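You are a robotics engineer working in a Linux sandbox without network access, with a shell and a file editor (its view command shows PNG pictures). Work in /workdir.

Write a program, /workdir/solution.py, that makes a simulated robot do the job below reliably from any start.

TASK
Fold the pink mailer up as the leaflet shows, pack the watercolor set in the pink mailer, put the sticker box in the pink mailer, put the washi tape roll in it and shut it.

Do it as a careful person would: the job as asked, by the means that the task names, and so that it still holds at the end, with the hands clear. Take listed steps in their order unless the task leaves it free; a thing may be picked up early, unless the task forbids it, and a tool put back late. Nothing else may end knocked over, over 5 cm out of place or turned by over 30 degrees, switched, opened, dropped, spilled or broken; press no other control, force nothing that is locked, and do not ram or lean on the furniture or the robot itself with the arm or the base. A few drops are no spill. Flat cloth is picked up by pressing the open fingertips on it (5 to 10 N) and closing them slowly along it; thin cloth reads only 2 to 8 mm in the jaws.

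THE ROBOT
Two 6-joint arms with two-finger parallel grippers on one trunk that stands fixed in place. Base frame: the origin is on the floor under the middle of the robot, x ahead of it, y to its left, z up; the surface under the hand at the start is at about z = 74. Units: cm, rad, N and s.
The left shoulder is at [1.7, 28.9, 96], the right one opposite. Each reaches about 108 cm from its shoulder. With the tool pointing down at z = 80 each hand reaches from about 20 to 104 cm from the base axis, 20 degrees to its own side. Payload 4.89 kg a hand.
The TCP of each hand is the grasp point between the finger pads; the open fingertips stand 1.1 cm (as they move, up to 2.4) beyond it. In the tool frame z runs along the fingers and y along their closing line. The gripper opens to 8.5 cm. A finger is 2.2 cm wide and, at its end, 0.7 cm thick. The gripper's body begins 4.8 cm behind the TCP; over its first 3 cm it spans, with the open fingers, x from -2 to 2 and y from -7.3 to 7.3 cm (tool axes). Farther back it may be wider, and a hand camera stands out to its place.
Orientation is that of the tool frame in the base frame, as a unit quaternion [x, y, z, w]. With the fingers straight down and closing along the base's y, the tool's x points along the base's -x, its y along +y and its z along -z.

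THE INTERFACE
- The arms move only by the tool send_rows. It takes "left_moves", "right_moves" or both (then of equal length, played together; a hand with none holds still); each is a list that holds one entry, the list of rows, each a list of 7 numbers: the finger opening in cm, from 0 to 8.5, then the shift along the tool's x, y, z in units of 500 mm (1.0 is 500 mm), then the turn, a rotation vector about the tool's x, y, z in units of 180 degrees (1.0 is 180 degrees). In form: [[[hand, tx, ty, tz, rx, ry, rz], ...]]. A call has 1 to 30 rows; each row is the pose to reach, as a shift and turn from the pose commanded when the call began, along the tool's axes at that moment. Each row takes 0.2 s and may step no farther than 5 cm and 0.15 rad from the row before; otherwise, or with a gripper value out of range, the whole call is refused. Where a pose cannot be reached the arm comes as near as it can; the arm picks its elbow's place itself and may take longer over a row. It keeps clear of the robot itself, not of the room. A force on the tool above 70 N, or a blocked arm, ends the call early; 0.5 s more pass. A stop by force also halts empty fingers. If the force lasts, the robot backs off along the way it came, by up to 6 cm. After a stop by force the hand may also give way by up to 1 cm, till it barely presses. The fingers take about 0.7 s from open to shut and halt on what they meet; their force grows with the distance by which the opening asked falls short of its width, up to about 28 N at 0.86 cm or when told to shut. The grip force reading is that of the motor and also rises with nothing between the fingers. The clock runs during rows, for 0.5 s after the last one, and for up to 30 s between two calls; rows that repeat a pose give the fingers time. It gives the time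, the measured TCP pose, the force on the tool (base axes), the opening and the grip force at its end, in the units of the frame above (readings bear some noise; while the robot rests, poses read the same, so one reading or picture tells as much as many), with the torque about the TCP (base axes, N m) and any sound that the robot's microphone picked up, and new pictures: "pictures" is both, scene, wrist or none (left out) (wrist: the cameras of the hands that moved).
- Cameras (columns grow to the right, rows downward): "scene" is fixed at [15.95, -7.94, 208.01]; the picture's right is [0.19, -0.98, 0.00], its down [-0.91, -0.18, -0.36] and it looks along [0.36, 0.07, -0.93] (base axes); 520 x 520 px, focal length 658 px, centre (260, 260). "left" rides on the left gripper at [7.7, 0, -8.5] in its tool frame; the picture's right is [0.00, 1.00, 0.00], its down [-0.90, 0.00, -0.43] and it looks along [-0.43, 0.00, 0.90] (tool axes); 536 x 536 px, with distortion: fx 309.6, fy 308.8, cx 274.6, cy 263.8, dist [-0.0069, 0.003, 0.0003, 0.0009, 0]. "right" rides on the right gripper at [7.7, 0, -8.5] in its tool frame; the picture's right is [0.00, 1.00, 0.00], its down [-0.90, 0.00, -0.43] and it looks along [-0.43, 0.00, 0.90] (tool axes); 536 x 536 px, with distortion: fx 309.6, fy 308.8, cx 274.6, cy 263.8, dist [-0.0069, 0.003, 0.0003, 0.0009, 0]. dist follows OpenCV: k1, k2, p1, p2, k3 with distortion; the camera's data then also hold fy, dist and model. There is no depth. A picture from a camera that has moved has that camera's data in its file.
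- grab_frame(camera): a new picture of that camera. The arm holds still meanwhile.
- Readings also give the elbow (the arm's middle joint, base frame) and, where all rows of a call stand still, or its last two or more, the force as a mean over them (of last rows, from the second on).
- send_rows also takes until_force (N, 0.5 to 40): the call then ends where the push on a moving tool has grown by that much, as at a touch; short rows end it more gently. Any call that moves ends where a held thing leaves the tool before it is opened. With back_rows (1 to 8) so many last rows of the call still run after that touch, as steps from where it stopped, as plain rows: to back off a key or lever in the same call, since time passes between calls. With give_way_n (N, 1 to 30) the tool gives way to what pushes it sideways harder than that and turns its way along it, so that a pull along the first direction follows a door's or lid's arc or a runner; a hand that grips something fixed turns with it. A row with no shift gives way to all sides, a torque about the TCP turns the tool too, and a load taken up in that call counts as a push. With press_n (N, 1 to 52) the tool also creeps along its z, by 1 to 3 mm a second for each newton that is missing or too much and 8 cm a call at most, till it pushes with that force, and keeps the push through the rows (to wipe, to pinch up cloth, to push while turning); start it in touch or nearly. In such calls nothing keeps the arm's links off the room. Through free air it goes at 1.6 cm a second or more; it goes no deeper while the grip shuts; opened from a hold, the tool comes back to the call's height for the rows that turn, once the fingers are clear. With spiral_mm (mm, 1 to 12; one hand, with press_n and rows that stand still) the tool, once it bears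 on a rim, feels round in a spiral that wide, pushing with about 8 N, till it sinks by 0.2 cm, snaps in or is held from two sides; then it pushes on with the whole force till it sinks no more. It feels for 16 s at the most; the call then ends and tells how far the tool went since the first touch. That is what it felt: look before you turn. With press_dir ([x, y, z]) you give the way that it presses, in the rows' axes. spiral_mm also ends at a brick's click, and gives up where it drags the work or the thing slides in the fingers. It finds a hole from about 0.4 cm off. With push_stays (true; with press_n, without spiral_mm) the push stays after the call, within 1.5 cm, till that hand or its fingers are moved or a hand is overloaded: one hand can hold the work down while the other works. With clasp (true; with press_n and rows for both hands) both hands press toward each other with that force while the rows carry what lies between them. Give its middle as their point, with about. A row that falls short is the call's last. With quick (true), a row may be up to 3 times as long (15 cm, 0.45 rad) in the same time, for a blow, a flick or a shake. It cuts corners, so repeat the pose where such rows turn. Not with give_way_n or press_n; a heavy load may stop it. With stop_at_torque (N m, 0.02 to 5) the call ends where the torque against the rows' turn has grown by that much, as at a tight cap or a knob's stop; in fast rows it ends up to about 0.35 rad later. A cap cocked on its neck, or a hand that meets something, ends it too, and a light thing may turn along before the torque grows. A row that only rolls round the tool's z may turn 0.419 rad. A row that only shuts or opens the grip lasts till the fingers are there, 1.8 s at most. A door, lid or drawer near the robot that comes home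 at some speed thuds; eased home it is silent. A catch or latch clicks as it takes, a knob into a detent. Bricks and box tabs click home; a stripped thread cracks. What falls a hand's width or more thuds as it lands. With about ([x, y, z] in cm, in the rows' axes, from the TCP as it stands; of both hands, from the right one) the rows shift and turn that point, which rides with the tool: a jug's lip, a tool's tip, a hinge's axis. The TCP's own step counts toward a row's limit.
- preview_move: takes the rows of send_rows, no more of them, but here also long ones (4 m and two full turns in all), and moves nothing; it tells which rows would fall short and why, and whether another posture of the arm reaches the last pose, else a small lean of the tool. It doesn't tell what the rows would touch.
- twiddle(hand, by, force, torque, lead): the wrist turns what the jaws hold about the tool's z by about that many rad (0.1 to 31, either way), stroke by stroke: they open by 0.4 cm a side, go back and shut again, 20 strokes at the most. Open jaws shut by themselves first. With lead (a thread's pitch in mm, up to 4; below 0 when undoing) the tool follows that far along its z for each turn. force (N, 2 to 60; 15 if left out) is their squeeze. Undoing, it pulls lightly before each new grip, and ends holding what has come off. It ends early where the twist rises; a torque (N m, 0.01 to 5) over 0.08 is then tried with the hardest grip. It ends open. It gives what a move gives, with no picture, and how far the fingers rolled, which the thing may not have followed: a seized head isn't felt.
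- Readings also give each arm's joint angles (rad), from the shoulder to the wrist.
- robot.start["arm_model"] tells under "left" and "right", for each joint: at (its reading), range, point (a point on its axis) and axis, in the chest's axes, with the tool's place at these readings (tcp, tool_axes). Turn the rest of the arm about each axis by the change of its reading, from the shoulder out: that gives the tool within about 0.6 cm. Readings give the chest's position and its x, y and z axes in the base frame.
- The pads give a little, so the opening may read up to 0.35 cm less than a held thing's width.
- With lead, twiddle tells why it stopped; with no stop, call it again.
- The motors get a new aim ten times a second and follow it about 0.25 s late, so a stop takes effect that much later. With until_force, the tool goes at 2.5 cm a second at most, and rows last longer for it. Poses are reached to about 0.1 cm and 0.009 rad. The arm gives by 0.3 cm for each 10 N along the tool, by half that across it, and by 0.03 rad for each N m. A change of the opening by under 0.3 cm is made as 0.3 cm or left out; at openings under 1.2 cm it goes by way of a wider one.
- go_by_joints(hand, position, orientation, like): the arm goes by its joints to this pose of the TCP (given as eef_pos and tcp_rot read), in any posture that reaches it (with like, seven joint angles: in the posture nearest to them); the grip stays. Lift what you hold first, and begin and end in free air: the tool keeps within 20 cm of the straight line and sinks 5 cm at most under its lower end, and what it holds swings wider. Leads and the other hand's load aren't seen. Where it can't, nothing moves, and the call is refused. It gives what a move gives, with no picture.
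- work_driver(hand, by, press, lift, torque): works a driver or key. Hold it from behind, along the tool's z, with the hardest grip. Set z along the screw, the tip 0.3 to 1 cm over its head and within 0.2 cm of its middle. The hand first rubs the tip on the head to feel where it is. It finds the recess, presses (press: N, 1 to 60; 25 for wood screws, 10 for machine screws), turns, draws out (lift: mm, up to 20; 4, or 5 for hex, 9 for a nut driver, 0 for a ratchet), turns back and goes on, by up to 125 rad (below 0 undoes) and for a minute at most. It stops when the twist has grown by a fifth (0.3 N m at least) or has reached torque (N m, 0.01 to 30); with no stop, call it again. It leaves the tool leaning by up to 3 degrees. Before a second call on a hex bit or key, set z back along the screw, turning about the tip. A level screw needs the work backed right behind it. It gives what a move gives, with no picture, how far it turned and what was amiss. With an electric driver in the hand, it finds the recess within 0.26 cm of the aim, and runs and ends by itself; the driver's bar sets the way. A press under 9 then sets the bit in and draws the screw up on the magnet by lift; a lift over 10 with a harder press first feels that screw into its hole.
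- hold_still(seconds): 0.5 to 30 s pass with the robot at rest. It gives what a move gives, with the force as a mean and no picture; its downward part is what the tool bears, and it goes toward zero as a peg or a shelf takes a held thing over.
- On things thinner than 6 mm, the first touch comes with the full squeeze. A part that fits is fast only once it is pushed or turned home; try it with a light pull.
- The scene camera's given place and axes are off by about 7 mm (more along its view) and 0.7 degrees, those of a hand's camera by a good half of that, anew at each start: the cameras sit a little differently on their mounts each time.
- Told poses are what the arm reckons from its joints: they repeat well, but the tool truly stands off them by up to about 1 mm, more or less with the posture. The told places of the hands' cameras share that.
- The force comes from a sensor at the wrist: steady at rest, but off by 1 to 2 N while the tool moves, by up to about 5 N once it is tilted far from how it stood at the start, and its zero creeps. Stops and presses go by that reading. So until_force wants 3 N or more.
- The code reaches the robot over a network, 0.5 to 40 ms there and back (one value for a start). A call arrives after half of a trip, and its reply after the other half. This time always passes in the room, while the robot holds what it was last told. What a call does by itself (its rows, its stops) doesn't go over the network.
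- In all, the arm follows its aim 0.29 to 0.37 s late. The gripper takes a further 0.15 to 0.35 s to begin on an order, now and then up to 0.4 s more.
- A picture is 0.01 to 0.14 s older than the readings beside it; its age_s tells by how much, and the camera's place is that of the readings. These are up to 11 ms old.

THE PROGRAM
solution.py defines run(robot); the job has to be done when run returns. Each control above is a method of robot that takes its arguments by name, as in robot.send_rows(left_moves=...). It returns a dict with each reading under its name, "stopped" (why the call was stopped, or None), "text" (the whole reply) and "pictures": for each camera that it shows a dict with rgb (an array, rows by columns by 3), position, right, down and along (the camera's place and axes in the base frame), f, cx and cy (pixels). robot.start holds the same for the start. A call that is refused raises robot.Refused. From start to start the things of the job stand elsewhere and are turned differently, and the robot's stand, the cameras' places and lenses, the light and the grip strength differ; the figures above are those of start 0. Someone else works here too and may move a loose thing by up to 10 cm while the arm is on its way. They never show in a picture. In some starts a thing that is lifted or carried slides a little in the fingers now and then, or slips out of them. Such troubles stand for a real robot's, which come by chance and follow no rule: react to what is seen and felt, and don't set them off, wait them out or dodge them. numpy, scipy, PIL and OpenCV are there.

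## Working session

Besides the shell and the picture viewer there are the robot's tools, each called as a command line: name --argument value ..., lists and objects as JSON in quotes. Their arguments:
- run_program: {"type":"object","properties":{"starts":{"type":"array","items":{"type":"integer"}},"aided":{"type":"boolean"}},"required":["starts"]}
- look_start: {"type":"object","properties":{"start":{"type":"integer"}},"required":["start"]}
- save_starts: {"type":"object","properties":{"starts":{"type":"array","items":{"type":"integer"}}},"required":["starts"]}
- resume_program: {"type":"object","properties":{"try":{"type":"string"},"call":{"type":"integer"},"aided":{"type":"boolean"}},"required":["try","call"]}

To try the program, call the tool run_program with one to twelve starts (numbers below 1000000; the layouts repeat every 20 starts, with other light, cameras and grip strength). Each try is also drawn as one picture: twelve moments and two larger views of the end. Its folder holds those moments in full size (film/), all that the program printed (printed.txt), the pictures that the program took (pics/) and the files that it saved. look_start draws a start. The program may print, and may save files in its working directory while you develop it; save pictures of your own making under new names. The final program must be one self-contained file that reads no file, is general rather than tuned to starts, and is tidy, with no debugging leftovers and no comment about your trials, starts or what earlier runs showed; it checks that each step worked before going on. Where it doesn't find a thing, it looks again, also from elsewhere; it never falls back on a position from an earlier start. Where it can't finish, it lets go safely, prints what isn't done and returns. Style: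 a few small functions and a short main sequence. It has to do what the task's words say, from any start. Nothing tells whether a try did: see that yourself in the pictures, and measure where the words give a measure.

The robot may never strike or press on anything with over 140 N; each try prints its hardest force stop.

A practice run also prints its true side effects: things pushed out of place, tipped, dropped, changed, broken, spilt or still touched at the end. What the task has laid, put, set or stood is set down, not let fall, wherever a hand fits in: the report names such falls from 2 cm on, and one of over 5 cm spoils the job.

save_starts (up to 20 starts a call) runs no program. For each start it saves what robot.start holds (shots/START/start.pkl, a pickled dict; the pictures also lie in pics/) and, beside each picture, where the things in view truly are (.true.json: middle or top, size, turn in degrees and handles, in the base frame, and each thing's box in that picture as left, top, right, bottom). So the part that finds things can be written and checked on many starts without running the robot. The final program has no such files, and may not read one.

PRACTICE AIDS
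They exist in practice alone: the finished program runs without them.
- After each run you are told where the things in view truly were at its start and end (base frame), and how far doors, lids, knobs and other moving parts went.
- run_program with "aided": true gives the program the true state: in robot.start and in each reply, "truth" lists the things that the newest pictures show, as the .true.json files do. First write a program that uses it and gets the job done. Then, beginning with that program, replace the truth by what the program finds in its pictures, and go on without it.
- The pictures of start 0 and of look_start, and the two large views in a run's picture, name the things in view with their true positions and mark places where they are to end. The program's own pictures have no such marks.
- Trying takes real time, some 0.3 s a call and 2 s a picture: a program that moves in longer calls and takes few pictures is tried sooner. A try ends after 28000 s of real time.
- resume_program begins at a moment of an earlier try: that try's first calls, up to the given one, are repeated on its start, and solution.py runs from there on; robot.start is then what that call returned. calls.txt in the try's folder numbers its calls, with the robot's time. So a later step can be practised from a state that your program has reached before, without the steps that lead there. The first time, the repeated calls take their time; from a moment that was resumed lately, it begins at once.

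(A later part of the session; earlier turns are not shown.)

```bash
cd /workdir; python3 -c "
import json,pickle,numpy as np,collections
A=collections.defaultdict(list)
for s in range(20):
    T={}
    for c in ['scene','left','right']:
        for t in json.load(open(f'shots/{s}/pics/000_{c}.true.json'))['things']: T[t['name']]=t
    if 'pink mailer' not in T: continue
    m=T['pink mailer']; y=np.radians(m['yaw']); R=np.array([[np.cos(y),np.sin(y),0],[-np.sin(y),np.cos(y),0],[0,0,1]]); c=np.array(m['centre'])
    for n,t in T.items():
        if 'pivot' in t:
            A[n].append(np.r_[R@(np.array(t['centre'])-c),R@(np.array(t['pivot'])-c),R@np.array(t['axis']),R@(np.array(t.get('handles',[c])[0])-c),t['shut_open']])
        if 'inside' in n: print(R@(np.array(t['top'])-c),t['size'])
np.set_printoptions(precision=2,suppress=True,linewidth=200)
for n,v in sorted(A.items()): print(n.ljust(32),len(v),np.mean(v,0), np.std(v,0).max())
"

```

```text
[-0.02709629  0.35953552  0.2       ] [13.2, 8.6]
[-0.07841653  0.40478494  0.2       ] [13.2, 8.6]
[-0.08533248  0.35031181  0.2       ] [13.2, 8.6]
[2.60814388e-04 4.12310480e-01 2.00000000e-01] [13.2, 8.6]
[-0.04200415  0.35810006  0.2       ] [13.2, 8.6]
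[0.0356754  0.41076425 0.2       ] [13.2, 8.6]
[-0.00740443  0.42419945  0.2       ] [13.2, 8.6]
[0.07185382 0.40600127 0.2       ] [13.2, 8.6]
[0.05887645 0.44332106 0.2       ] [13.2, 8.6]
[-0.00693504  0.41225224  0.2       ] [13.2, 8.6]
[0.06257379 0.39507534 0.2       ] [13.2, 8.6]
[0.04335757 0.41002454 0.2       ] [13.2, 8.6]
[0.0348623  0.39847788 0.2       ] [13.2, 8.6]
[-0.01465008  0.41205021  0.2       ] [13.2, 8.6]
[-0.01692204  0.36015781  0.2       ] [13.2, 8.6]
[-0.05798092  0.31086687  0.2       ] [13.2, 8.6]
[0.02131821 0.41175907 0.2       ] [13.2, 8.6]
[-0.03962739  0.35837085  0.2       ] [13.2, 8.6]
[-0.02948106  0.35934784  0.2       ] [13.2, 8.6]
[0.0139598  0.39975633 0.2       ] [13.2, 8.6]
pink mailer back wall            10 [-0.02  8.92  0.   -0.    5.65  0.    1.   -0.    0.    0.    0.    0.   90.    0.  ] 0.055224762028641704
pink mailer front wall           10 [ 0.02 -8.88  0.    0.01 -5.65  0.   -1.   -0.    0.    0.    0.    0.   90.    0.  ] 0.04876820606871379
pink mailer left back ear        13 [-10.99   8.79   0.    -8.5    9.01   0.     0.     1.     0.   -12.93   8.41   0.    90.     0.  ] 0.07417270821706487
pink mailer left front ear       13 [-11.    -8.75   0.    -8.49  -8.97   0.    -0.     1.     0.   -12.94  -8.37   0.    90.     0.  ] 0.060747397089836265
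pink mailer left inner wall      14 [-19.21   0.01   0.   -16.01   0.01   0.    -0.     1.     0.   -21.65   0.02   0.    90.     0.  ] 0.08993142419482439
pink mailer left lid wing        11 [-10.1   17.69   0.    -7.69  17.49   0.     0.     1.     0.   -12.49  18.81   0.    90.     0.  ] 0.07851447973600119
pink mailer left outer wall      16 [-12.09   0.02   0.    -8.85   0.02   0.    -0.     1.     0.     0.     0.     0.    90.     0.  ] 0.06619241853690831
pink mailer left wall top        16 [-15.69   0.02   0.   -15.33   0.02   0.    -0.     1.     0.     0.     0.     0.    90.     0.  ] 0.08479365026876867
pink mailer lid                  9 [-0.01 17.62  0.    0.01 12.15  0.    1.    0.    0.    0.    0.    0.   90.    0.  ] 0.06392060685192331
pink mailer right back ear       7 [11.    8.77  0.    8.49  8.98  0.    0.   -1.    0.   12.92  8.39  0.   90.    0.  ] 0.08278521430540539
pink mailer right front ear      9 [10.99 -8.76  0.    8.49 -8.98  0.    0.   -1.    0.   12.94 -8.38  0.   90.    0.  ] 0.06310526242795834
pink mailer right inner wall     13 [19.21 -0.    0.   16.   -0.01  0.    0.   -1.    0.   21.63 -0.01  0.   90.    0.  ] 0.09432765017303874
pink mailer right lid wing       7 [10.1  17.65  0.    7.68 17.46  0.    0.   -1.    0.   12.49 18.78  0.   90.    0.  ] 0.08525711933447422
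pink mailer right outer wall     10 [12.1  -0.02  0.    8.83 -0.01  0.    0.   -1.    0.    0.    0.    0.   90.    0.  ] 0.06575146992380518
pink mailer right wall top       11 [15.68 -0.01  0.   15.33  0.01  0.    0.   -1.    0.    0.    0.    0.   90.    0.  ] 0.08167303528382457
pink mailer tuck flap            7 [ 0.02 26.01  0.    0.   23.13  0.    1.    0.    0.   -0.01 28.12  0.   90.    0.  ] 0.11368558957151703
```

```bash
mkdir -p /workdir/dev && cd /workdir/dev && cat > lib0.py <<'EOF'
import numpy as np, cv2, json, pickle
from scipy.spatial.transform import Rotation as Rot, Slerp
np.set_printoptions(precision=2, suppress=True, linewidth=170)
def A(*a): return np.array(a, float)
def unit(v): v=np.asarray(v,float); return v/np.linalg.norm(v)
def frame(z, x):
    z=unit(z); x=np.asarray(x,float); x=unit(x-z*(x@z)); return np.c_[x,np.cross(z,x),z]
def rot(axis,deg): return Rot.from_rotvec(unit(axis)*np.radians(deg)).as_matrix()
X,Y,Z=np.eye(3)
DOWN=frame(-Z,-X)
class Bot:
    def __init__(s,robot):
        s.r=robot; s.last=robot.start; s.T={}; s.n=0
        s.p={}; s.R={}; s.g={}
        for h in ('left','right'):
            s.sync(h); s.g[h]=min(8.5,s.last[h+'_grip_width'])
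        s.note(robot.start)
    def note(s,o):
        s.last=o
        for t in (o.get('truth') or []): s.T[t['name'].replace('pink mailer ','')]=t
    def pos(s,h): return np.array(s.last[h+'_eef_pos'])
    def ori(s,h): return Rot.from_quat(s.last[h+'_tcp_rot']).as_matrix()
    def F(s,h): return np.array(s.last[h+'_force'])
    def sync(s,h): s.p[h]=s.pos(h); s.R[h]=s.ori(h)
    def path(s,W,step=4.5,turn=0.14,**kw):
        """W: {hand:[(p,R,g),...]} equal length"""
        hs=list(W); cur={h:(s.p[h],s.R[h],s.g[h]) for h in hs}; rows={h:[] for h in hs}
        for i in range(len(W[hs[0]])):
            tg={}
            for h in hs:
                w=W[h][i]; tg[h]=tuple(c if a is None else a for a,c in zip(w,cur[h]))
            n=1
            for h in hs:
                n=max(n,int(np.ceil(np.linalg.norm(tg[h][0]-cur[h][0])/step)),int(np.ceil(Rot.from_matrix(cur[h][1].T@tg[h][1]).magnitude()/turn)))
            for h in hs:
                rv=Rot.from_matrix(cur[h][1].T@tg[h][1]).as_rotvec()
                for k in range(1,n+1):
                    rows[h].append((cur[h][0]+(tg[h][0]-cur[h][0])*k/n,cur[h][1]@Rot.from_rotvec(rv*k/n).as_matrix(),tg[h][2]))
            cur=tg
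        N=len(rows[hs[0]]); pics=kw.pop('pictures',None)
        for a in range(0,N,30):
            args=dict(kw)
            if a+30>=N and pics: args['pictures']=pics
            for h in hs:
                args[h+'_moves']=[[[float(g)]+list(map(float,s.R[h].T@(p-s.p[h])/50))+list(map(float,Rot.from_matrix(s.R[h].T@R).as_rotvec()/np.pi)) for p,R,g in rows[h][a:a+30]]]
            o=s.r.send_rows(**args); s.note(o)
            for h in hs:
                s.p[h],s.R[h],s.g[h]=rows[h][min(a+30,N)-1]
                off=np.linalg.norm(s.pos(h)-s.p[h])
                if o['stopped'] or 'press_n' in kw or off>1.2:
                    if off>1.2 and not o['stopped'] and 'press_n' not in kw: print('SHORT',h,off,o['text'][:300])
                    s.sync(h)
            if o['stopped']:
                print('stopped:',o['stopped']); break
        return o
    def go(s,h,p=None,R=None,g=None,**kw): return s.path({h:[(p,R,g)]},**kw)
    def snap(s,cam,name=None):
        o=s.r.grab_frame(camera=cam)
        for t in (o.get('truth') or []): s.T[t['name'].replace('pink mailer ','')]=t
        pic=o['pictures'][cam]
        if name:
            cv2.imwrite(name+'.png',np.array(pic['rgb'])[:,:,::-1]); pickle.dump((pic,dict(s.T)),open(name+'.pkl','wb'))
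        return pic
    def mailer(s):
        m=s.T['pink mailer']; return A(m['centre'][0],m['centre'][1],74.0), rot(Z,m['yaw'])
    def ang(s,tag=''):
        m=s.T['pink mailer']
        print(tag,'t=%.1f'%s.last['time'],m['centre'],m['yaw'],m['tilt'],{''.join(w[0] for w in k.split())+('' if k!='lid' else 'id'):t['now'] for k,t in s.T.items() if 'now' in t and abs(t['now'])>0.5})
EOF
cat > e1.py <<'EOF'
def run(robot):
    b=Bot(robot); c,M=b.mailer()
    b.go('right',A(50,-40,105))
    b.go('left',A(70,10,105),frame(A(1,0,-1.0),-Z)@rot(Z,180) if 0 else frame(A(0.4,0,-1),-X)); b.snap('left','leaf1')
    b.go('left',A(80,2,100)); b.snap('left','leaf2')
    Rm=frame(rot(Y,25)@-Z,-X)
    for i,q in enumerate([(0,0),(14,0),(0,18),(0,-8)]):
        p=c+M@A(q[0],q[1],0)
        b.go('left',p+A(0,0,12),DOWN); b.snap('left',f'm{i}')
    b.go('left',c+A(0,0,26),DOWN); b.snap('left','mtop')
    o=b.r.grab_frame(camera='scene'); print(o.keys(), o['text'])
    # look at the other gripper
    b.go('left',A(55,10,100),DOWN)
    b.go('right',A(55,-15,100),DOWN,0)
    b.go('left',A(55,5,104),frame(A(0,-1,-0.0),Z)@rot(Y,25)); b.snap('left','g0')
    b.go('right',None,None,8.5);b.go('right'); b.snap('left','g1')
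    b.go('right',None,rot(Z,90)@DOWN); b.snap('left','g2')
    b.go('right',None,None,0);b.go('right'); b.snap('left','g3')
    print(b.last['text'])
EOF
cat > mk <<'EOF'
#!/bin/bash
cd /workdir/dev; cat "$@" > ../solution.py
EOF
chmod +x mk; ./mk lib0.py e1.py
```

```text
(no output)
```

run_program --starts '[4]' --aided true

```text
start 4: the program ran to its end; ended at 29 s after 28 calls; force stops 0; side effects: none; picture: runs/002_start4/film.png
truly, at the start (base frame, cm): pink mailer middle [57.0, -1.8, 74.1], turned -63.0 degrees; watercolor set middle [68.1, 25.9, 74.8], turned -90.0 degrees; pink mailer inside top [57.3, -1.6, 74.3], turned -63.0 degrees; sticker box middle [48.5, -35.1, 74.8], turned 113.0 degrees; washi tape roll middle [47.4, -25.3, 74.8], turned 26.0 degrees; yellow painting t-shirt middle [64.7, -58.0, 76.2], its own corners (two of the hem, then the upper outer ends) [[59.6, -60.3, 74.3], [65.1, -57.4, 74.2], [67.9, -64.2, 74.1], [60.3, -46.5, 74.1]], the middle of its top edge [69.2, -54.5, 74.2], 22% lying open; pink mailer left back ear middle [59.8, 12.0, 74.1], turned to 0.0 degrees (shut 90.0, open 0.0); pink mailer left wall top middle [49.9, 12.2, 74.1], turned to 0.0 degrees (shut 90.0, open 0.0); pink mailer left outer wall middle [51.5, 9.0, 74.1], turned to -0.0 degrees (shut 90.0, open 0.0); pink mailer left inner wall middle [48.3, 15.4, 74.1], turned to 0.0 degrees (shut 90.0, open 0.0); pink mailer left lid wing middle [68.1, 15.2, 74.1], turned to 0.0 degrees (shut 90.0, open 0.0); pink mailer back wall middle [64.9, 2.3, 74.1], turned to -0.0 degrees (shut 90.0, open 0.0); pink mailer lid middle [72.7, 6.2, 74.1], turned to -0.0 degrees (shut 90.0, open 0.0); pink mailer left front ear middle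 [44.2, 4.1, 74.1], turned to -0.0 degrees (shut 90.0, open 0.0); pink mailer right inner wall middle [65.7, -18.9, 74.1], turned to 0.0 degrees (shut 90.0, open 0.0); pink mailer tuck flap middle [80.2, 10.0, 74.1], turned to -0.0 degrees (shut 90.0, open 0.0)
truly, at the end (base frame, cm): pink mailer middle [57.0, -1.8, 74.1], turned -63.0 degrees; watercolor set middle [68.1, 25.9, 74.8], turned -90.0 degrees; pink mailer inside top [57.3, -1.6, 74.3], turned -63.0 degrees; sticker box middle [48.5, -35.1, 74.8], turned 113.0 degrees; washi tape roll middle [47.4, -25.3, 74.8], turned 26.0 degrees; pink mailer right front ear middle [54.1, -15.5, 74.1], turned to -0.0 degrees (shut 90.0, open 0.0); pink mailer right outer wall middle [62.4, -12.5, 74.1], turned to -0.0 degrees (shut 90.0, open 0.0); pink mailer right wall top middle [64.1, -15.7, 74.1], turned to 0.0 degrees (shut 90.0, open 0.0); pink mailer front wall middle [49.1, -5.8, 74.1], turned to 0.0 degrees (shut 90.0, open 0.0); pink mailer right inner wall middle [65.7, -18.9, 74.1], turned to 0.0 degrees (shut 90.0, open 0.0); pink mailer left outer wall middle [51.5, 9.0, 74.1], turned to -0.0 degrees (shut 90.0, open 0.0); pink mailer right back ear middle [69.8, -7.6, 74.1], turned to 0.0 degrees (shut 90.0, open 0.0); pink mailer left back ear middle [59.8, 12.0, 74.1], turned to 0.0 degrees (shut 90.0, open 0.0); pink mailer left wall top middle [49.9, 12.2, 74.1], turned to 0.0 degrees (shut 90.0, open 0.0); pink mailer back wall middle [64.9, 2.3, 74.1], turned to -0.0 degrees (shut 90.0, open 0.0); pink mailer left front ear middle [44.2, 4.1, 74.1], turned to -0.0 degrees (shut 90.0, open 0.0)
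truly, parts that move: pink mailer left back ear turns from 90 (shut) to 0 (open) degrees: 0 at the start, 0 to 0 on the way, 0 at the end; pink mailer left wall top turns from 90 (shut) to 0 (open) degrees: 0 at the start, 0 to 0 on the way, 0 at the end; pink mailer left outer wall turns from 90 (shut) to 0 (open) degrees: -0 at the start, -0 to -0 on the way, -0 at the end; pink mailer left inner wall turns from 90 (shut) to 0 (open) degrees: 0 at the start, 0 to 0 on the way, 0 at the end; pink mailer left lid wing turns from 90 (shut) to 0 (open) degrees: 0 at the start, 0 to 0 on the way, 0 at the end; pink mailer back wall turns from 90 (shut) to 0 (open) degrees: -0 at the start, -0 to -0 on the way, -0 at the end; pink mailer lid turns from 90 (shut) to 0 (open) degrees: -0 at the start, -0 to -0 on the way, -0 at the end; pink mailer left front ear turns from 90 (shut) to 0 (open) degrees: -0 at the start, -0 to -0 on the way, -0 at the end
dict_keys(['stopped', 'text', 'taken', 'truth', 'pictures']) taken
time: 29.0
left_eef_pos: [55.02, 5.0, 103.94]
left_tcp_rot: [0.38, -0.383, 0.597, 0.594]
left_force: [2.7, 1.4, 1.6]
left_mean force: [2.73, 1.55, 1.52]
left_moment: [0.4, -0.1, -0.46]
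left_grip_width: 8.52
left_grasp_force: 0.0
left_joint angles: [0.033, 0.902, 0.0, 1.51, -0.798, 0.435, -1.653]
left_elbow: [39.3, 40.19, 122.3]
right_eef_pos: [55.02, -15.0, 100.02]
right_tcp_rot: [-0.707, 0.707, 0.001, -0.002]
right_force: [0.0, 0.7, 0.5]
right_mean force: [-0.13, 0.67, 0.41]
right_moment: [-0.09, 0.0, 0.0]
right_grip_width: 0.0
right_grasp_force: 33.7
right_joint angles: [0.262, 0.18, 0.0, 1.744, 1.922, 1.571, -1.309]
right_elbow: [13.2, -39.4, 137.81]
right joints allow a turn about the tool's z of: [4.363, -1.745]
chest position: [0.01, 0.01, 96.02]
chest axes: [[1.0, 0.0, 0.0], [0.0, 1.0, 0.0], [0.0, 0.0, 1.0]]
```

```bash
cd /workdir; ls runs/002_start4 runs/002_start4/*/ | head -70; cat > dev/mont.py <<'EOF'
#!/usr/bin/env python3
import sys,cv2,numpy as np,os
out=sys.argv[1]; n=int(sys.argv[2]); sz=int(sys.argv[3]); L=[]
for f in sys.argv[4:]:
    im=cv2.imread(f); im=cv2.resize(im,(sz,sz),interpolation=cv2.INTER_AREA if sz<im.shape[0] else cv2.INTER_CUBIC); cv2.putText(im,os.path.basename(f)[:-4],(3,16),0,0.55,(0,255,0),2); L.append(im)
while len(L)%n: L.append(L[0]*0)
cv2.imwrite(out,np.vstack([np.hstack(L[i:i+n]) for i in range(0,len(L),n)]))
EOF
chmod +x dev/mont.py; cd runs/002_start4; ../../dev/mont.py ../../v/a.png 2 750 leaf1.png leaf2.png mtop.png m0.png;  ../../dev/mont.py ../../v/b.png 3 536 m1.png m2.png g0.png g1.png g2.png g3.png
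```

```text
runs/002_start4:
calls.txt
film
film.png
g0.pkl
g0.png
g1.pkl
g1.png
g2.pkl
g2.png
g3.pkl
g3.png
leaf1.pkl
leaf1.png
leaf2.pkl
leaf2.png
m0.pkl
m0.png
m1.pkl
m1.png
m2.pkl
m2.png
m3.pkl
m3.png
mtop.pkl
mtop.png
pics
printed.txt
solution.py

runs/002_start4/film/:
00_0s.png
01_6s.png
02_6s.png
03_12s.png
04_12s.png
05_13s.png
06_13s.png
07_21s.png
08_21s.png
09_26s.png
10_26s.png
11_29s.png

runs/002_start4/pics/:
000_left.json
000_left.png
000_right.json
000_right.png
000_scene.json
000_scene.png
003_left.json
003_left.png
005_left.json
005_left.png
008_left.json
008_left.png
010_left.json
010_left.png
012_left.json
012_left.png
015_left.json
015_left.png
017_left.json
017_left.png
018_scene.json
018_scene.png
023_left.json
023_left.png
026_left.json
```

View /workdir/v/a.png

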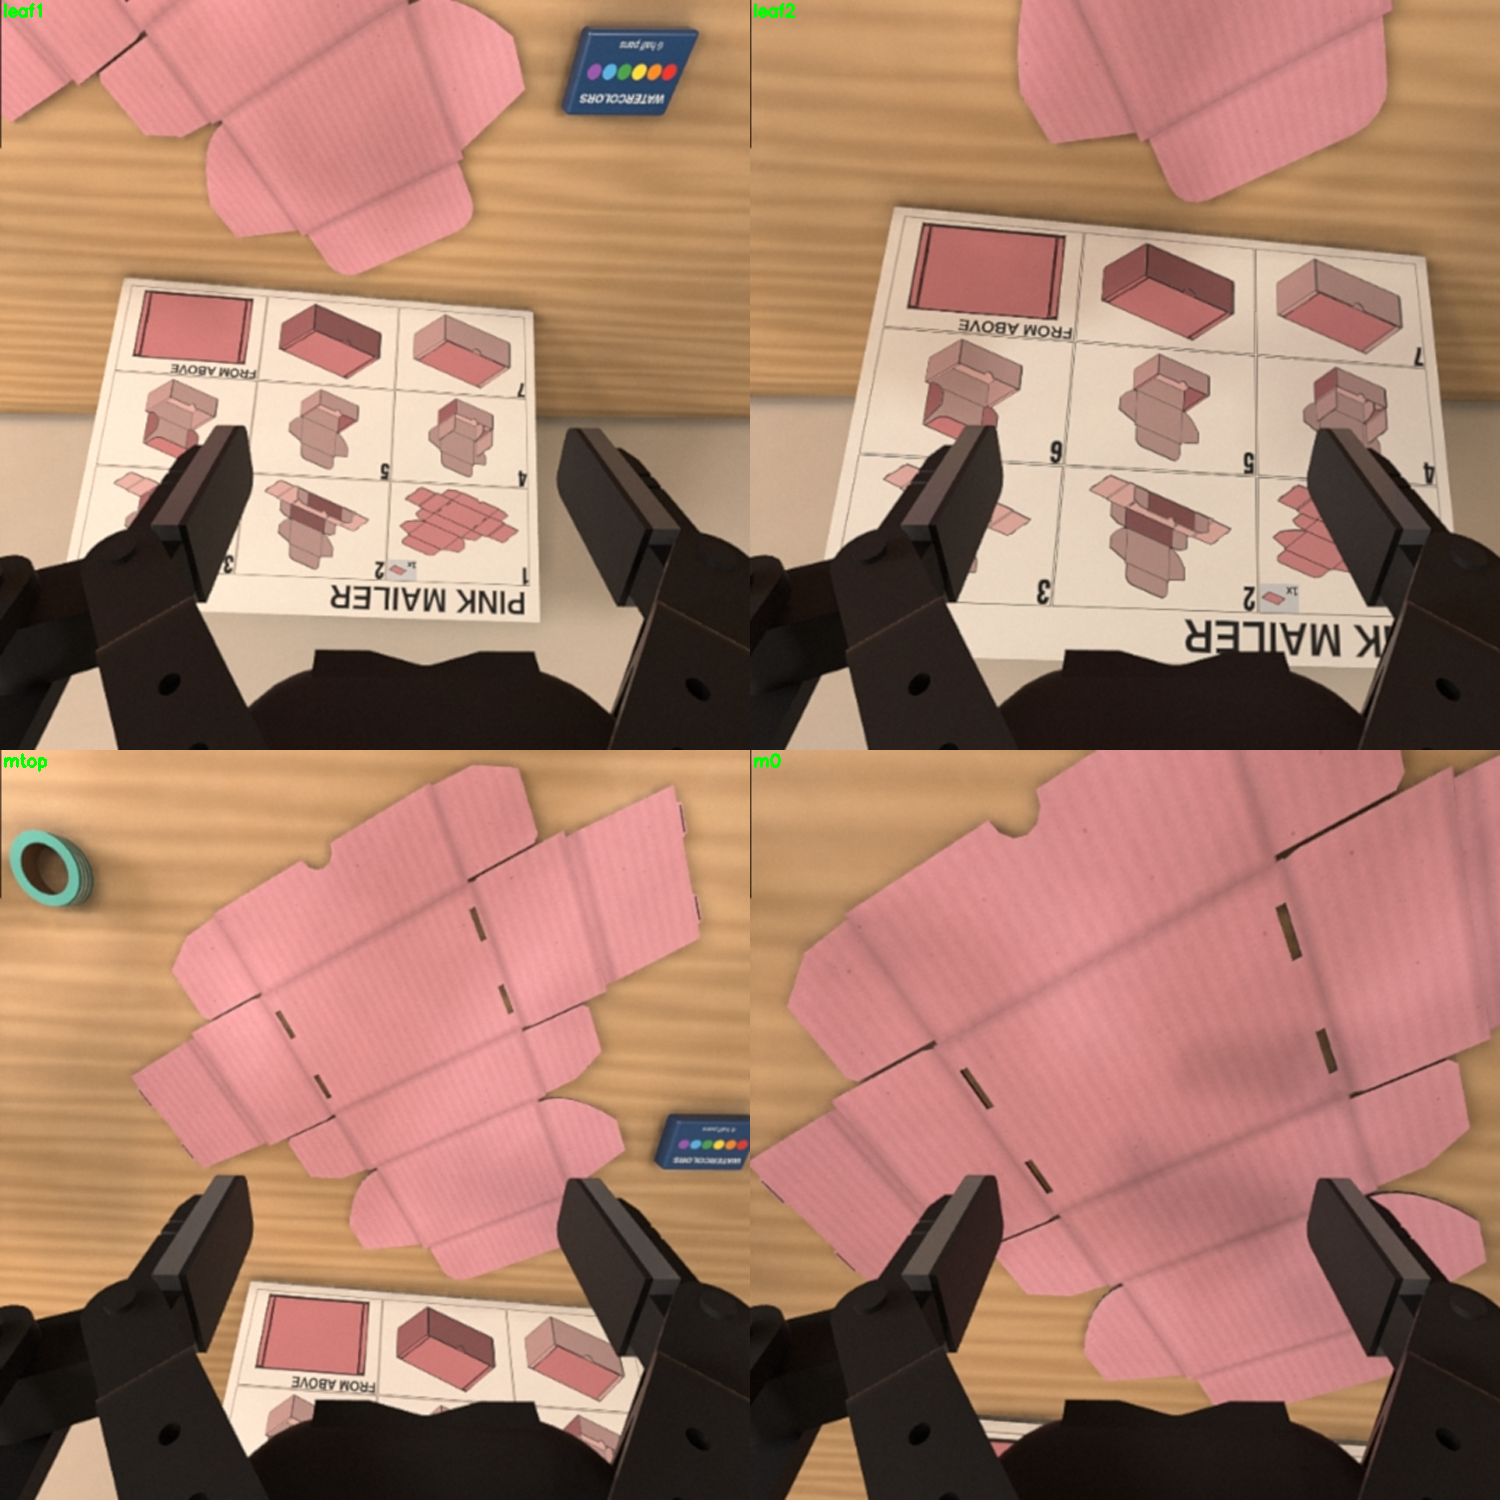

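View /workdir/v/b.png

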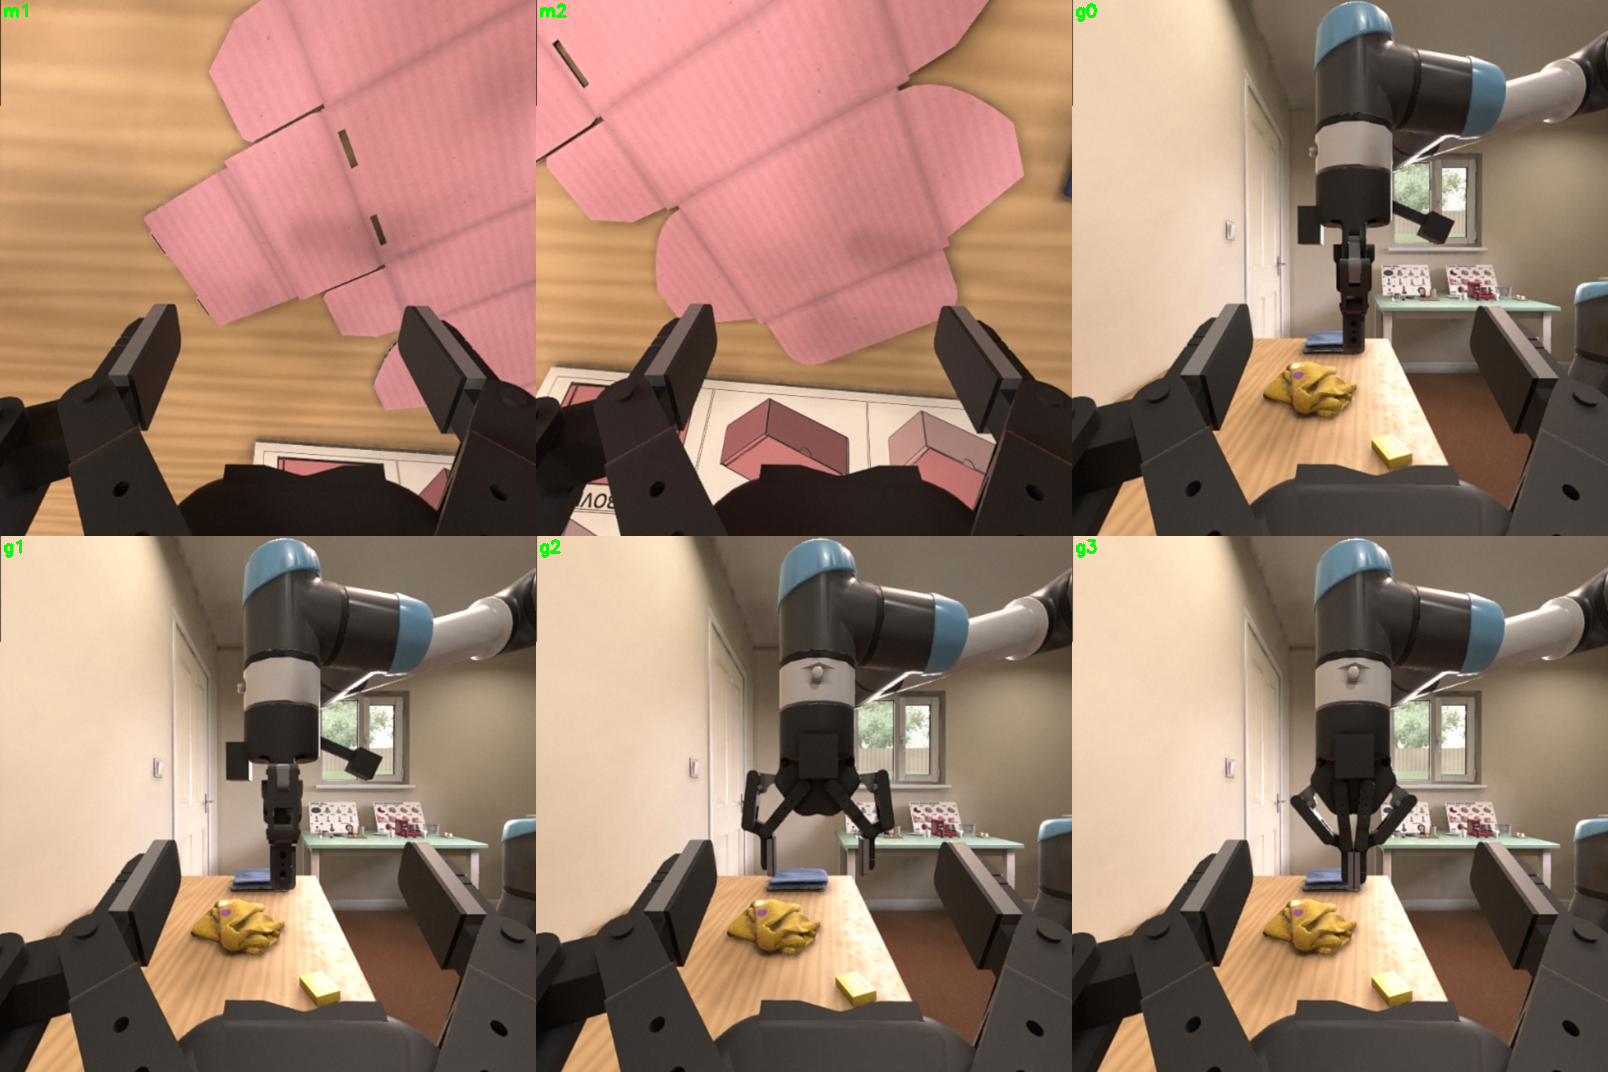

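```bash
cd /workdir; cat > dev/cv0.py <<'EOF'
import numpy as np,cv2,pickle
def project(pic,P):
    d=np.asarray(P,float)-pic['position']; z=d@pic['along']; x=d@pic['right']/z; y=d@pic['down']/z
    if 'dist' in pic:
        k1,k2,p1,p2,k3=pic['dist']; r=x*x+y*y; k=1+k1*r+k2*r*r+k3*r**3
        x,y=x*k+2*p1*x*y+p2*(r+2*x*x),y*k+p1*(r+2*y*y)+2*p2*x*y
    return np.stack([pic['cx']+pic['f']*x,pic['cy']+pic.get('fy',pic['f'])*y],-1)
def rect(pic,c,yaw,xr,yr,s,z=74.2):
    a=np.radians(yaw); xs=np.arange(xr[0],xr[1],1/s); ys=np.arange(yr[1],yr[0],-1/s); U,V=np.meshgrid(xs,ys)
    P=np.stack([c[0]+U*np.cos(a)-V*np.sin(a),c[1]+U*np.sin(a)+V*np.cos(a),U*0+z],-1)
    uv=project(pic,P).astype(np.float32)
    return cv2.remap(np.array(pic['rgb'])[:,:,::-1],uv[...,0],uv[...,1],cv2.INTER_CUBIC)
EOF
cd dev; python3 -c "
from cv0 import *
out=[]
for n,xr,yr in (('m0',(-2,24),(-14,14)),('m2',(-2,24),(4,32))):
    pic,T=pickle.load(open('../runs/002_start4/%s.pkl'%n,'rb'))
    s=30
    if n=='m0': pic,T=pickle.load(open('../runs/002_start4/m1.pkl','rb'))
    im=rect(pic,(57,-1.8),-63,xr,yr,s)
    for x in range(xr[0],xr[1],2):
        u=int((x-xr[0])*s); cv2.line(im,(u,0),(u,2000),(90,90,90),1); cv2.putText(im,str(x),(u+2,12),0,0.45,(0,0,0),1)
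    for y in range(yr[0],yr[1],2):
        v=int((yr[1]-y)*s); cv2.line(im,(0,v),(2000,v),(90,90,90),1); cv2.putText(im,str(y),(2,v-2),0,0.45,(0,0,0),1)
    out.append(im)
cv2.imwrite('../v/a.png',np.hstack(out))
"
```

```text
(no output)
```

View /workdir/v/a.png

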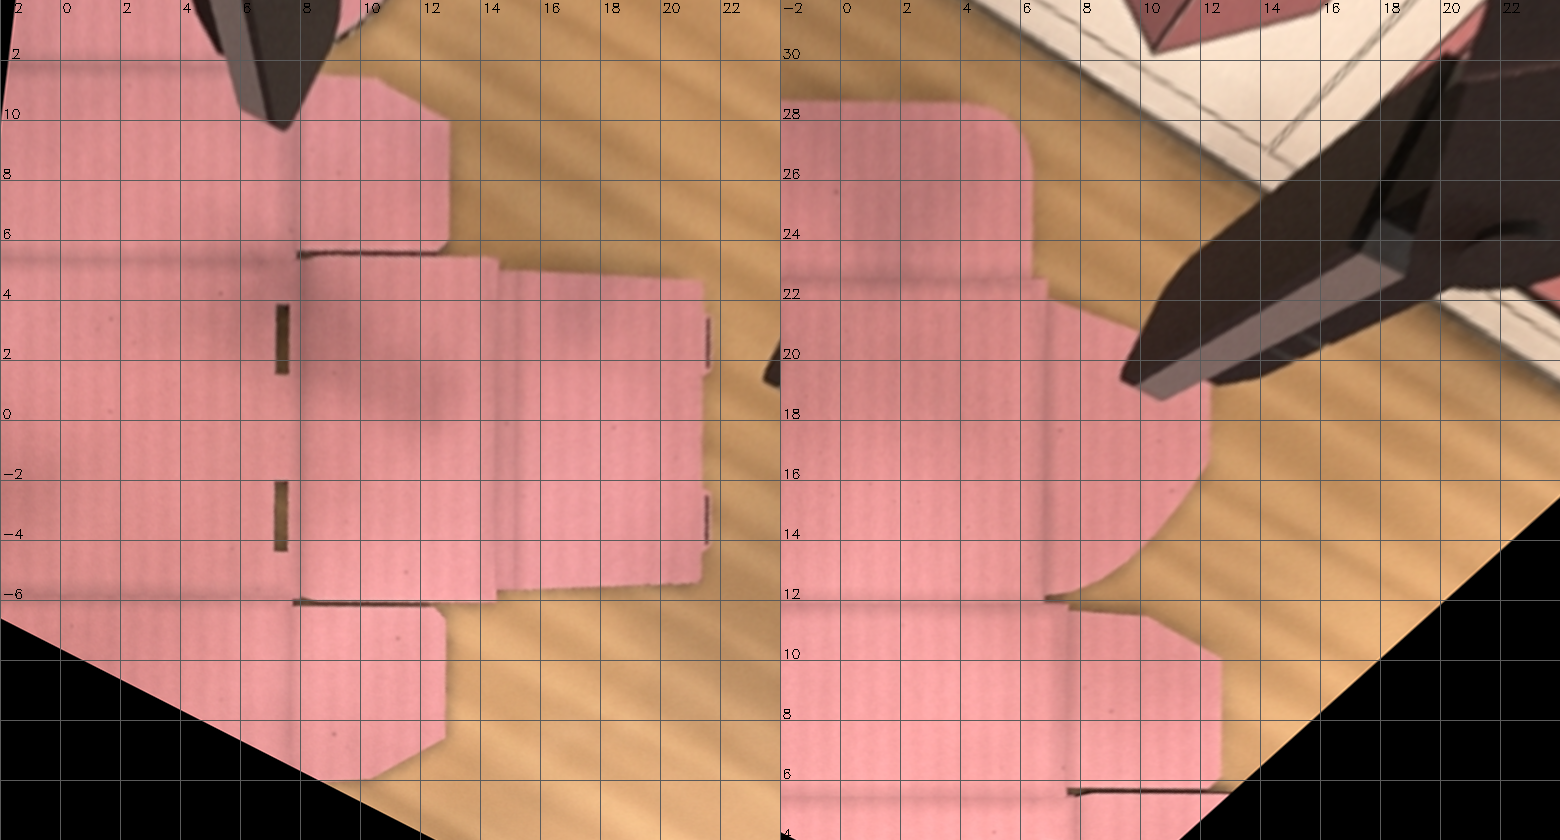

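```bash
cd /workdir/dev; cat >> lib0.py <<'EOF'
TIP=2.4
def tipz(g): return np.interp(g,[0,2,4,6,7.5,8.5],[2.4,2.35,2.2,1.85,1.45,1.1])
def at(tip,R,g=0): return tip-R[:,2]*tipz(g)
EOF
cat > e2.py <<'EOF'
def run(robot):
    b=Bot(robot); c,M=b.mailer()
    W=lambda x,y,z: c+M@A(x,y,z)
    RL=M@frame(rot(Y,-35)@-Z,-Y)
    print(RL)
    RR=M@frame(-Z,-Y)
    b.path({'left':[(at(W(-5,0,12),RL),RL,0)],'right':[(at(W(5,-14,12),RR),RR,0)]})
    b.path({'left':[(at(W(-5,0,1.5),RL),RL,0)],'right':[(at(W(5,-14,1.0),RR),RR,0)]})
    b.go('left',at(W(-5,0,-1),RL),until_force=8); print('L',b.pos('left'),b.F('left'))
    b.go('right',at(W(5,-14,-1),RR),until_force=3); print('R',b.pos('right'),b.F('right'))
    z0=b.pos('right')[2]
    for dz in (0.05,0.1,0.15,0.2):
        p=b.p['right'].copy(); p[2]=z0+dz; b.go('right',p); print(b.pos('right'),b.F('right'))
        if b.F('right')[2]<1: break
    h=b.pos('right')[2]-74-2.4; print('h',h)
    b.go('right',at(W(5,-12.5,h),RR),until_force=3); q=M.T@(b.pos('right')-c); print('edge',q,M.T@b.F('right'))
    for a in (3,6,10,15,25,40,60,80,100,120):
        r=6.45
        y=-5.65-r*np.cos(np.radians(a))-1.1+0.15; z=r*np.sin(np.radians(min(a,35)))+h
        if a>60: z=3.5; y=-5.65-z/np.tan(np.radians(a))-1.1-0.1
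        b.go('right',at(W(5,y,z),RR),step=0.5,pictures='both'); b.ang(f'a{a} F{M.T@b.F("right")} L{b.F("left")}')
    b.go('right',at(W(5,-14,3.5),RR),step=1,pictures='both'); b.ang('released')
    b.note(robot.hold_still(seconds=20)); b.snap('scene'); b.snap('right'); b.ang('later')
EOF
./mk lib0.py e2.py
```

```text
(no output)
```

run_program --starts '[4]' --aided true

```text
start 4: the program ran to its end; ended at 45 s after 21 calls; force stops 0; side effects: fm box is still touched; picture: runs/003_start4/film.png
truly, at the start (base frame, cm): pink mailer middle [57.0, -1.8, 74.1], turned -63.0 degrees; watercolor set middle [68.1, 25.9, 74.8], turned -90.0 degrees; pink mailer inside top [57.3, -1.6, 74.3], turned -63.0 degrees; sticker box middle [48.5, -35.1, 74.8], turned 113.0 degrees; washi tape roll middle [47.4, -25.3, 74.8], turned 26.0 degrees; yellow painting t-shirt middle [64.7, -58.0, 76.2], its own corners (two of the hem, then the upper outer ends) [[59.6, -60.3, 74.3], [65.1, -57.4, 74.2], [67.9, -64.2, 74.1], [60.3, -46.5, 74.1]], the middle of its top edge [69.2, -54.5, 74.2], 22% lying open; pink mailer left back ear middle [59.8, 12.0, 74.1], turned to 0.0 degrees (shut 90.0, open 0.0); pink mailer left wall top middle [49.9, 12.2, 74.1], turned to 0.0 degrees (shut 90.0, open 0.0); pink mailer left outer wall middle [51.5, 9.0, 74.1], turned to -0.0 degrees (shut 90.0, open 0.0); pink mailer left inner wall middle [48.3, 15.4, 74.1], turned to 0.0 degrees (shut 90.0, open 0.0); pink mailer left lid wing middle [68.1, 15.2, 74.1], turned to 0.0 degrees (shut 90.0, open 0.0); pink mailer back wall middle [64.9, 2.3, 74.1], turned to -0.0 degrees (shut 90.0, open 0.0); pink mailer lid middle [72.7, 6.2, 74.1], turned to -0.0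 degrees (shut 90.0, open 0.0); pink mailer left front ear middle [44.2, 4.1, 74.1], turned to -0.0 degrees (shut 90.0, open 0.0); pink mailer right inner wall middle [65.7, -18.9, 74.1], turned to 0.0 degrees (shut 90.0, open 0.0); pink mailer tuck flap middle [80.2, 10.0, 74.1], turned to -0.0 degrees (shut 90.0, open 0.0)
truly, at the end (base frame, cm): pink mailer middle [57.5, -1.4, 74.1], turned -62.0 degrees; watercolor set middle [68.1, 25.9, 74.8], turned -90.0 degrees; pink mailer inside top [57.8, -1.2, 74.3], turned -62.0 degrees; washi tape roll middle [47.4, -25.3, 74.8], turned 26.0 degrees; pink mailer left outer wall middle [51.7, 9.3, 74.1], turned to -0.0 degrees (shut 90.0, open 0.0); pink mailer front wall middle [49.7, -5.6, 74.1], turned to -0.0 degrees (shut 90.0, open 0.0); pink mailer left wall top middle [50.0, 12.4, 74.1], turned to 0.0 degrees (shut 90.0, open 0.0); pink mailer left front ear middle [44.5, 4.2, 74.2], turned to 0.0 degrees (shut 90.0, open 0.0); pink mailer right front ear middle [55.0, -15.2, 74.2], turned to 0.0 degrees (shut 90.0, open 0.0); pink mailer left back ear middle [60.0, 12.5, 74.2], turned to 0.0 degrees (shut 90.0, open 0.0); pink mailer back wall middle [65.3, 2.9, 74.1], turned to -0.0 degrees (shut 90.0, open 0.0); pink mailer left inner wall middle [48.4, 15.5, 74.1], turned to -0.0 degrees (shut 90.0, open 0.0); pink mailer right outer wall middle [63.2, -12.0, 74.1], turned to -0.0 degrees (shut 90.0, open 0.0); pink mailer left lid wing middle [68.2, 15.9, 74.2], turned to 0.0 degrees (shut 90.0, open 0.0); pink mailer right wall top middle [64.9, -15.2, 74.1], turned to 0.0 degrees (shut 90.0, open 0.0); pink mailer lid middle [73.0, 7.0, 74.1], turned to 0.0 degrees (shut 90.0, open 0.0)
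truly, parts that move: pink mailer left back ear turns from 90 (shut) to 0 (open) degrees: 0 at the start, 0 to 0 on the way, 0 at the end; pink mailer left wall top turns from 90 (shut) to 0 (open) degrees: 0 at the start, 0 to 0 on the way, 0 at the end; pink mailer left outer wall turns from 90 (shut) to 0 (open) degrees: -0 at the start, -0 to -0 on the way, -0 at the end; pink mailer left inner wall turns from 90 (shut) to 0 (open) degrees: 0 at the start, 0 to 0 on the way, -0 at the end; pink mailer left lid wing turns from 90 (shut) to 0 (open) degrees: 0 at the start, 0 to 0 on the way, 0 at the end; pink mailer back wall turns from 90 (shut) to 0 (open) degrees: -0 at the start, -0 to -0 on the way, -0 at the end; pink mailer lid turns from 90 (shut) to 0 (open) degrees: -0 at the start, -0 to -0 on the way, 0 at the end; pink mailer left front ear turns from 90 (shut) to 0 (open) degrees: -0 at the start, -0 to -0 on the way, 0 at the end
[[-0.89 -0.37  0.26]
 [-0.45  0.73 -0.51]
 [ 0.   -0.57 -0.82]]
stopped: stopped in row 1 (left hand): the force on the tool changed by as much as was asked; the commanded pose now lies on the row's line, as far along as the tool got
L [54.15  3.9  76.44] [-0.4  0.9  3. ]
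stopped: stopped in row 1 (right hand): the force on the tool changed by as much as was asked; the commanded pose now lies on the row's line, as far along as the tool got
R [ 46.72 -12.61  76.4 ] [0.3 0.9 1.1]
[ 46.72 -12.61  76.4 ] [0.2 0.7 1. ]
[ 46.72 -12.6   76.46] [0.1 0.5 0.6]
h 0.059999999999993836
stopped: stopped in row 1 (right hand): the force on the tool changed by as much as was asked; the commanded pose now lies on the row's line, as far along as the tool got
edge [  4.96 -12.57   2.39] [-0.13  0.18  0.1 ]
a3 F[-1.02  0.63  0.1 ] L[-0.5  0.8 -0.3] t=11.0 [57.5, -1.4, 74.2] -62.0 0 {}
a6 F[-0.35  0.41  0.5 ] L[-0.4  0.7  0.2] t=11.8 [57.5, -1.4, 74.2] -62.0 0 {}
a10 F[-0.58  0.18  0.3 ] L[-0.8  0.8 -0.1] t=12.7 [57.5, -1.4, 74.2] -62.0 0 {}
a15 F[-0.63  0.09 -0.2 ] L[-0.3  0.7 -0.3] t=13.8 [57.5, -1.4, 74.2] -62.0 0 {}
a25 F[-0.99 -0.62 -0.3 ] L[-0.7  0.4 -0.1] t=15.0 [57.5, -1.4, 74.2] -62.0 0 {}
a40 F[-0.4  -0.13  0.5 ] L[ 0.   0.8 -0.2] t=16.3 [57.5, -1.4, 74.2] -62.0 0 {}
a60 F[-0.58 -0.26 -0.4 ] L[-0.1  0.8 -0.3] t=17.7 [57.5, -1.4, 74.2] -62.0 0 {}
a80 F[-0.54 -0.17  0.1 ] L[-0.3  0.8  0.1] t=19.4 [57.5, -1.4, 74.2] -62.0 0 {}
a100 F[-0.44  0.67  0.3 ] L[-0.4  0.9 -0.2] t=20.6 [57.5, -1.4, 74.2] -62.0 0 {}
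a120 F[-0.22  0.23  0.1 ] L[-0.2  0.8 -0.4] t=21.9 [57.5, -1.4, 74.2] -62.0 0 {}
released t=24.5 [57.5, -1.4, 74.1] -62.0 0 {}
later t=45.1 [57.5, -1.4, 74.1] -62.0 0 {}
```

```bash
cd /workdir/dev; cat >> lib0.py <<'EOF'
def press(b,h,n,d=-Z,rows=6,**kw):
    return b.path({h:[(None,None,None)]*rows},press_n=n,press_dir=list(map(float,b.R[h].T@d)),**kw)
EOF
cat > e2.py <<'EOF'
def run(robot):
    b=Bot(robot); c,M=b.mailer()
    W=lambda x,y,z: c+M@A(x,y,z)
    RL=M@frame(rot(Y,-35)@-Z,-Y)
    RR=M@frame(-Z,-Y)
    b.path({'left':[(at(W(-5,0,12),RL),RL,0)],'right':[(at(W(5,-14,12),RR),RR,0)]})
    b.path({'left':[(at(W(-5,0,1.0),RL),RL,0)],'right':[(at(W(5,-14,0.5),RR),RR,0)]})
    o=press(b,'left',20,push_stays=True); print(o['text'][-200:]); print('L',b.pos('left'),b.F('left'))
    for z in (0.3,0.2,0.1,0.05,0,-0.05,-0.1):
        b.go('right',at(W(5,-14,z),RR)); print(z,b.pos('right'),b.F('right'),b.F('left'))
    h=0.05
    for y in (-13.6,-13.3,-13.2,-13.1,-13.0):
        b.go('right',at(W(5,y,h),RR));  q=M.T@(b.pos('right')-c); print('edge',y,q,M.T@b.F('right'),M.T@b.F('left'))
    for a in (3,6,10,15,25,40,60,80,100,120):
        r=6.45
        y=-5.65-r*np.cos(np.radians(a))-1.1+0.2; z=r*np.sin(np.radians(min(a,35)))+h
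        if a>60: z=3.5; y=-5.65-z/np.tan(np.radians(a))-1.1-0.1
        b.go('right',at(W(5,y,z),RR),step=0.5,pictures='both'); b.ang(f'a{a} F{M.T@b.F("right")} L{b.F("left")}')
    b.go('right',at(W(5,-14,3.5),RR),step=1,pictures='both'); b.ang('released')
    b.note(robot.hold_still(seconds=20)); b.snap('scene'); b.snap('right'); b.ang('later')
EOF
./mk lib0.py e2.py
```

```text
(no output)
```

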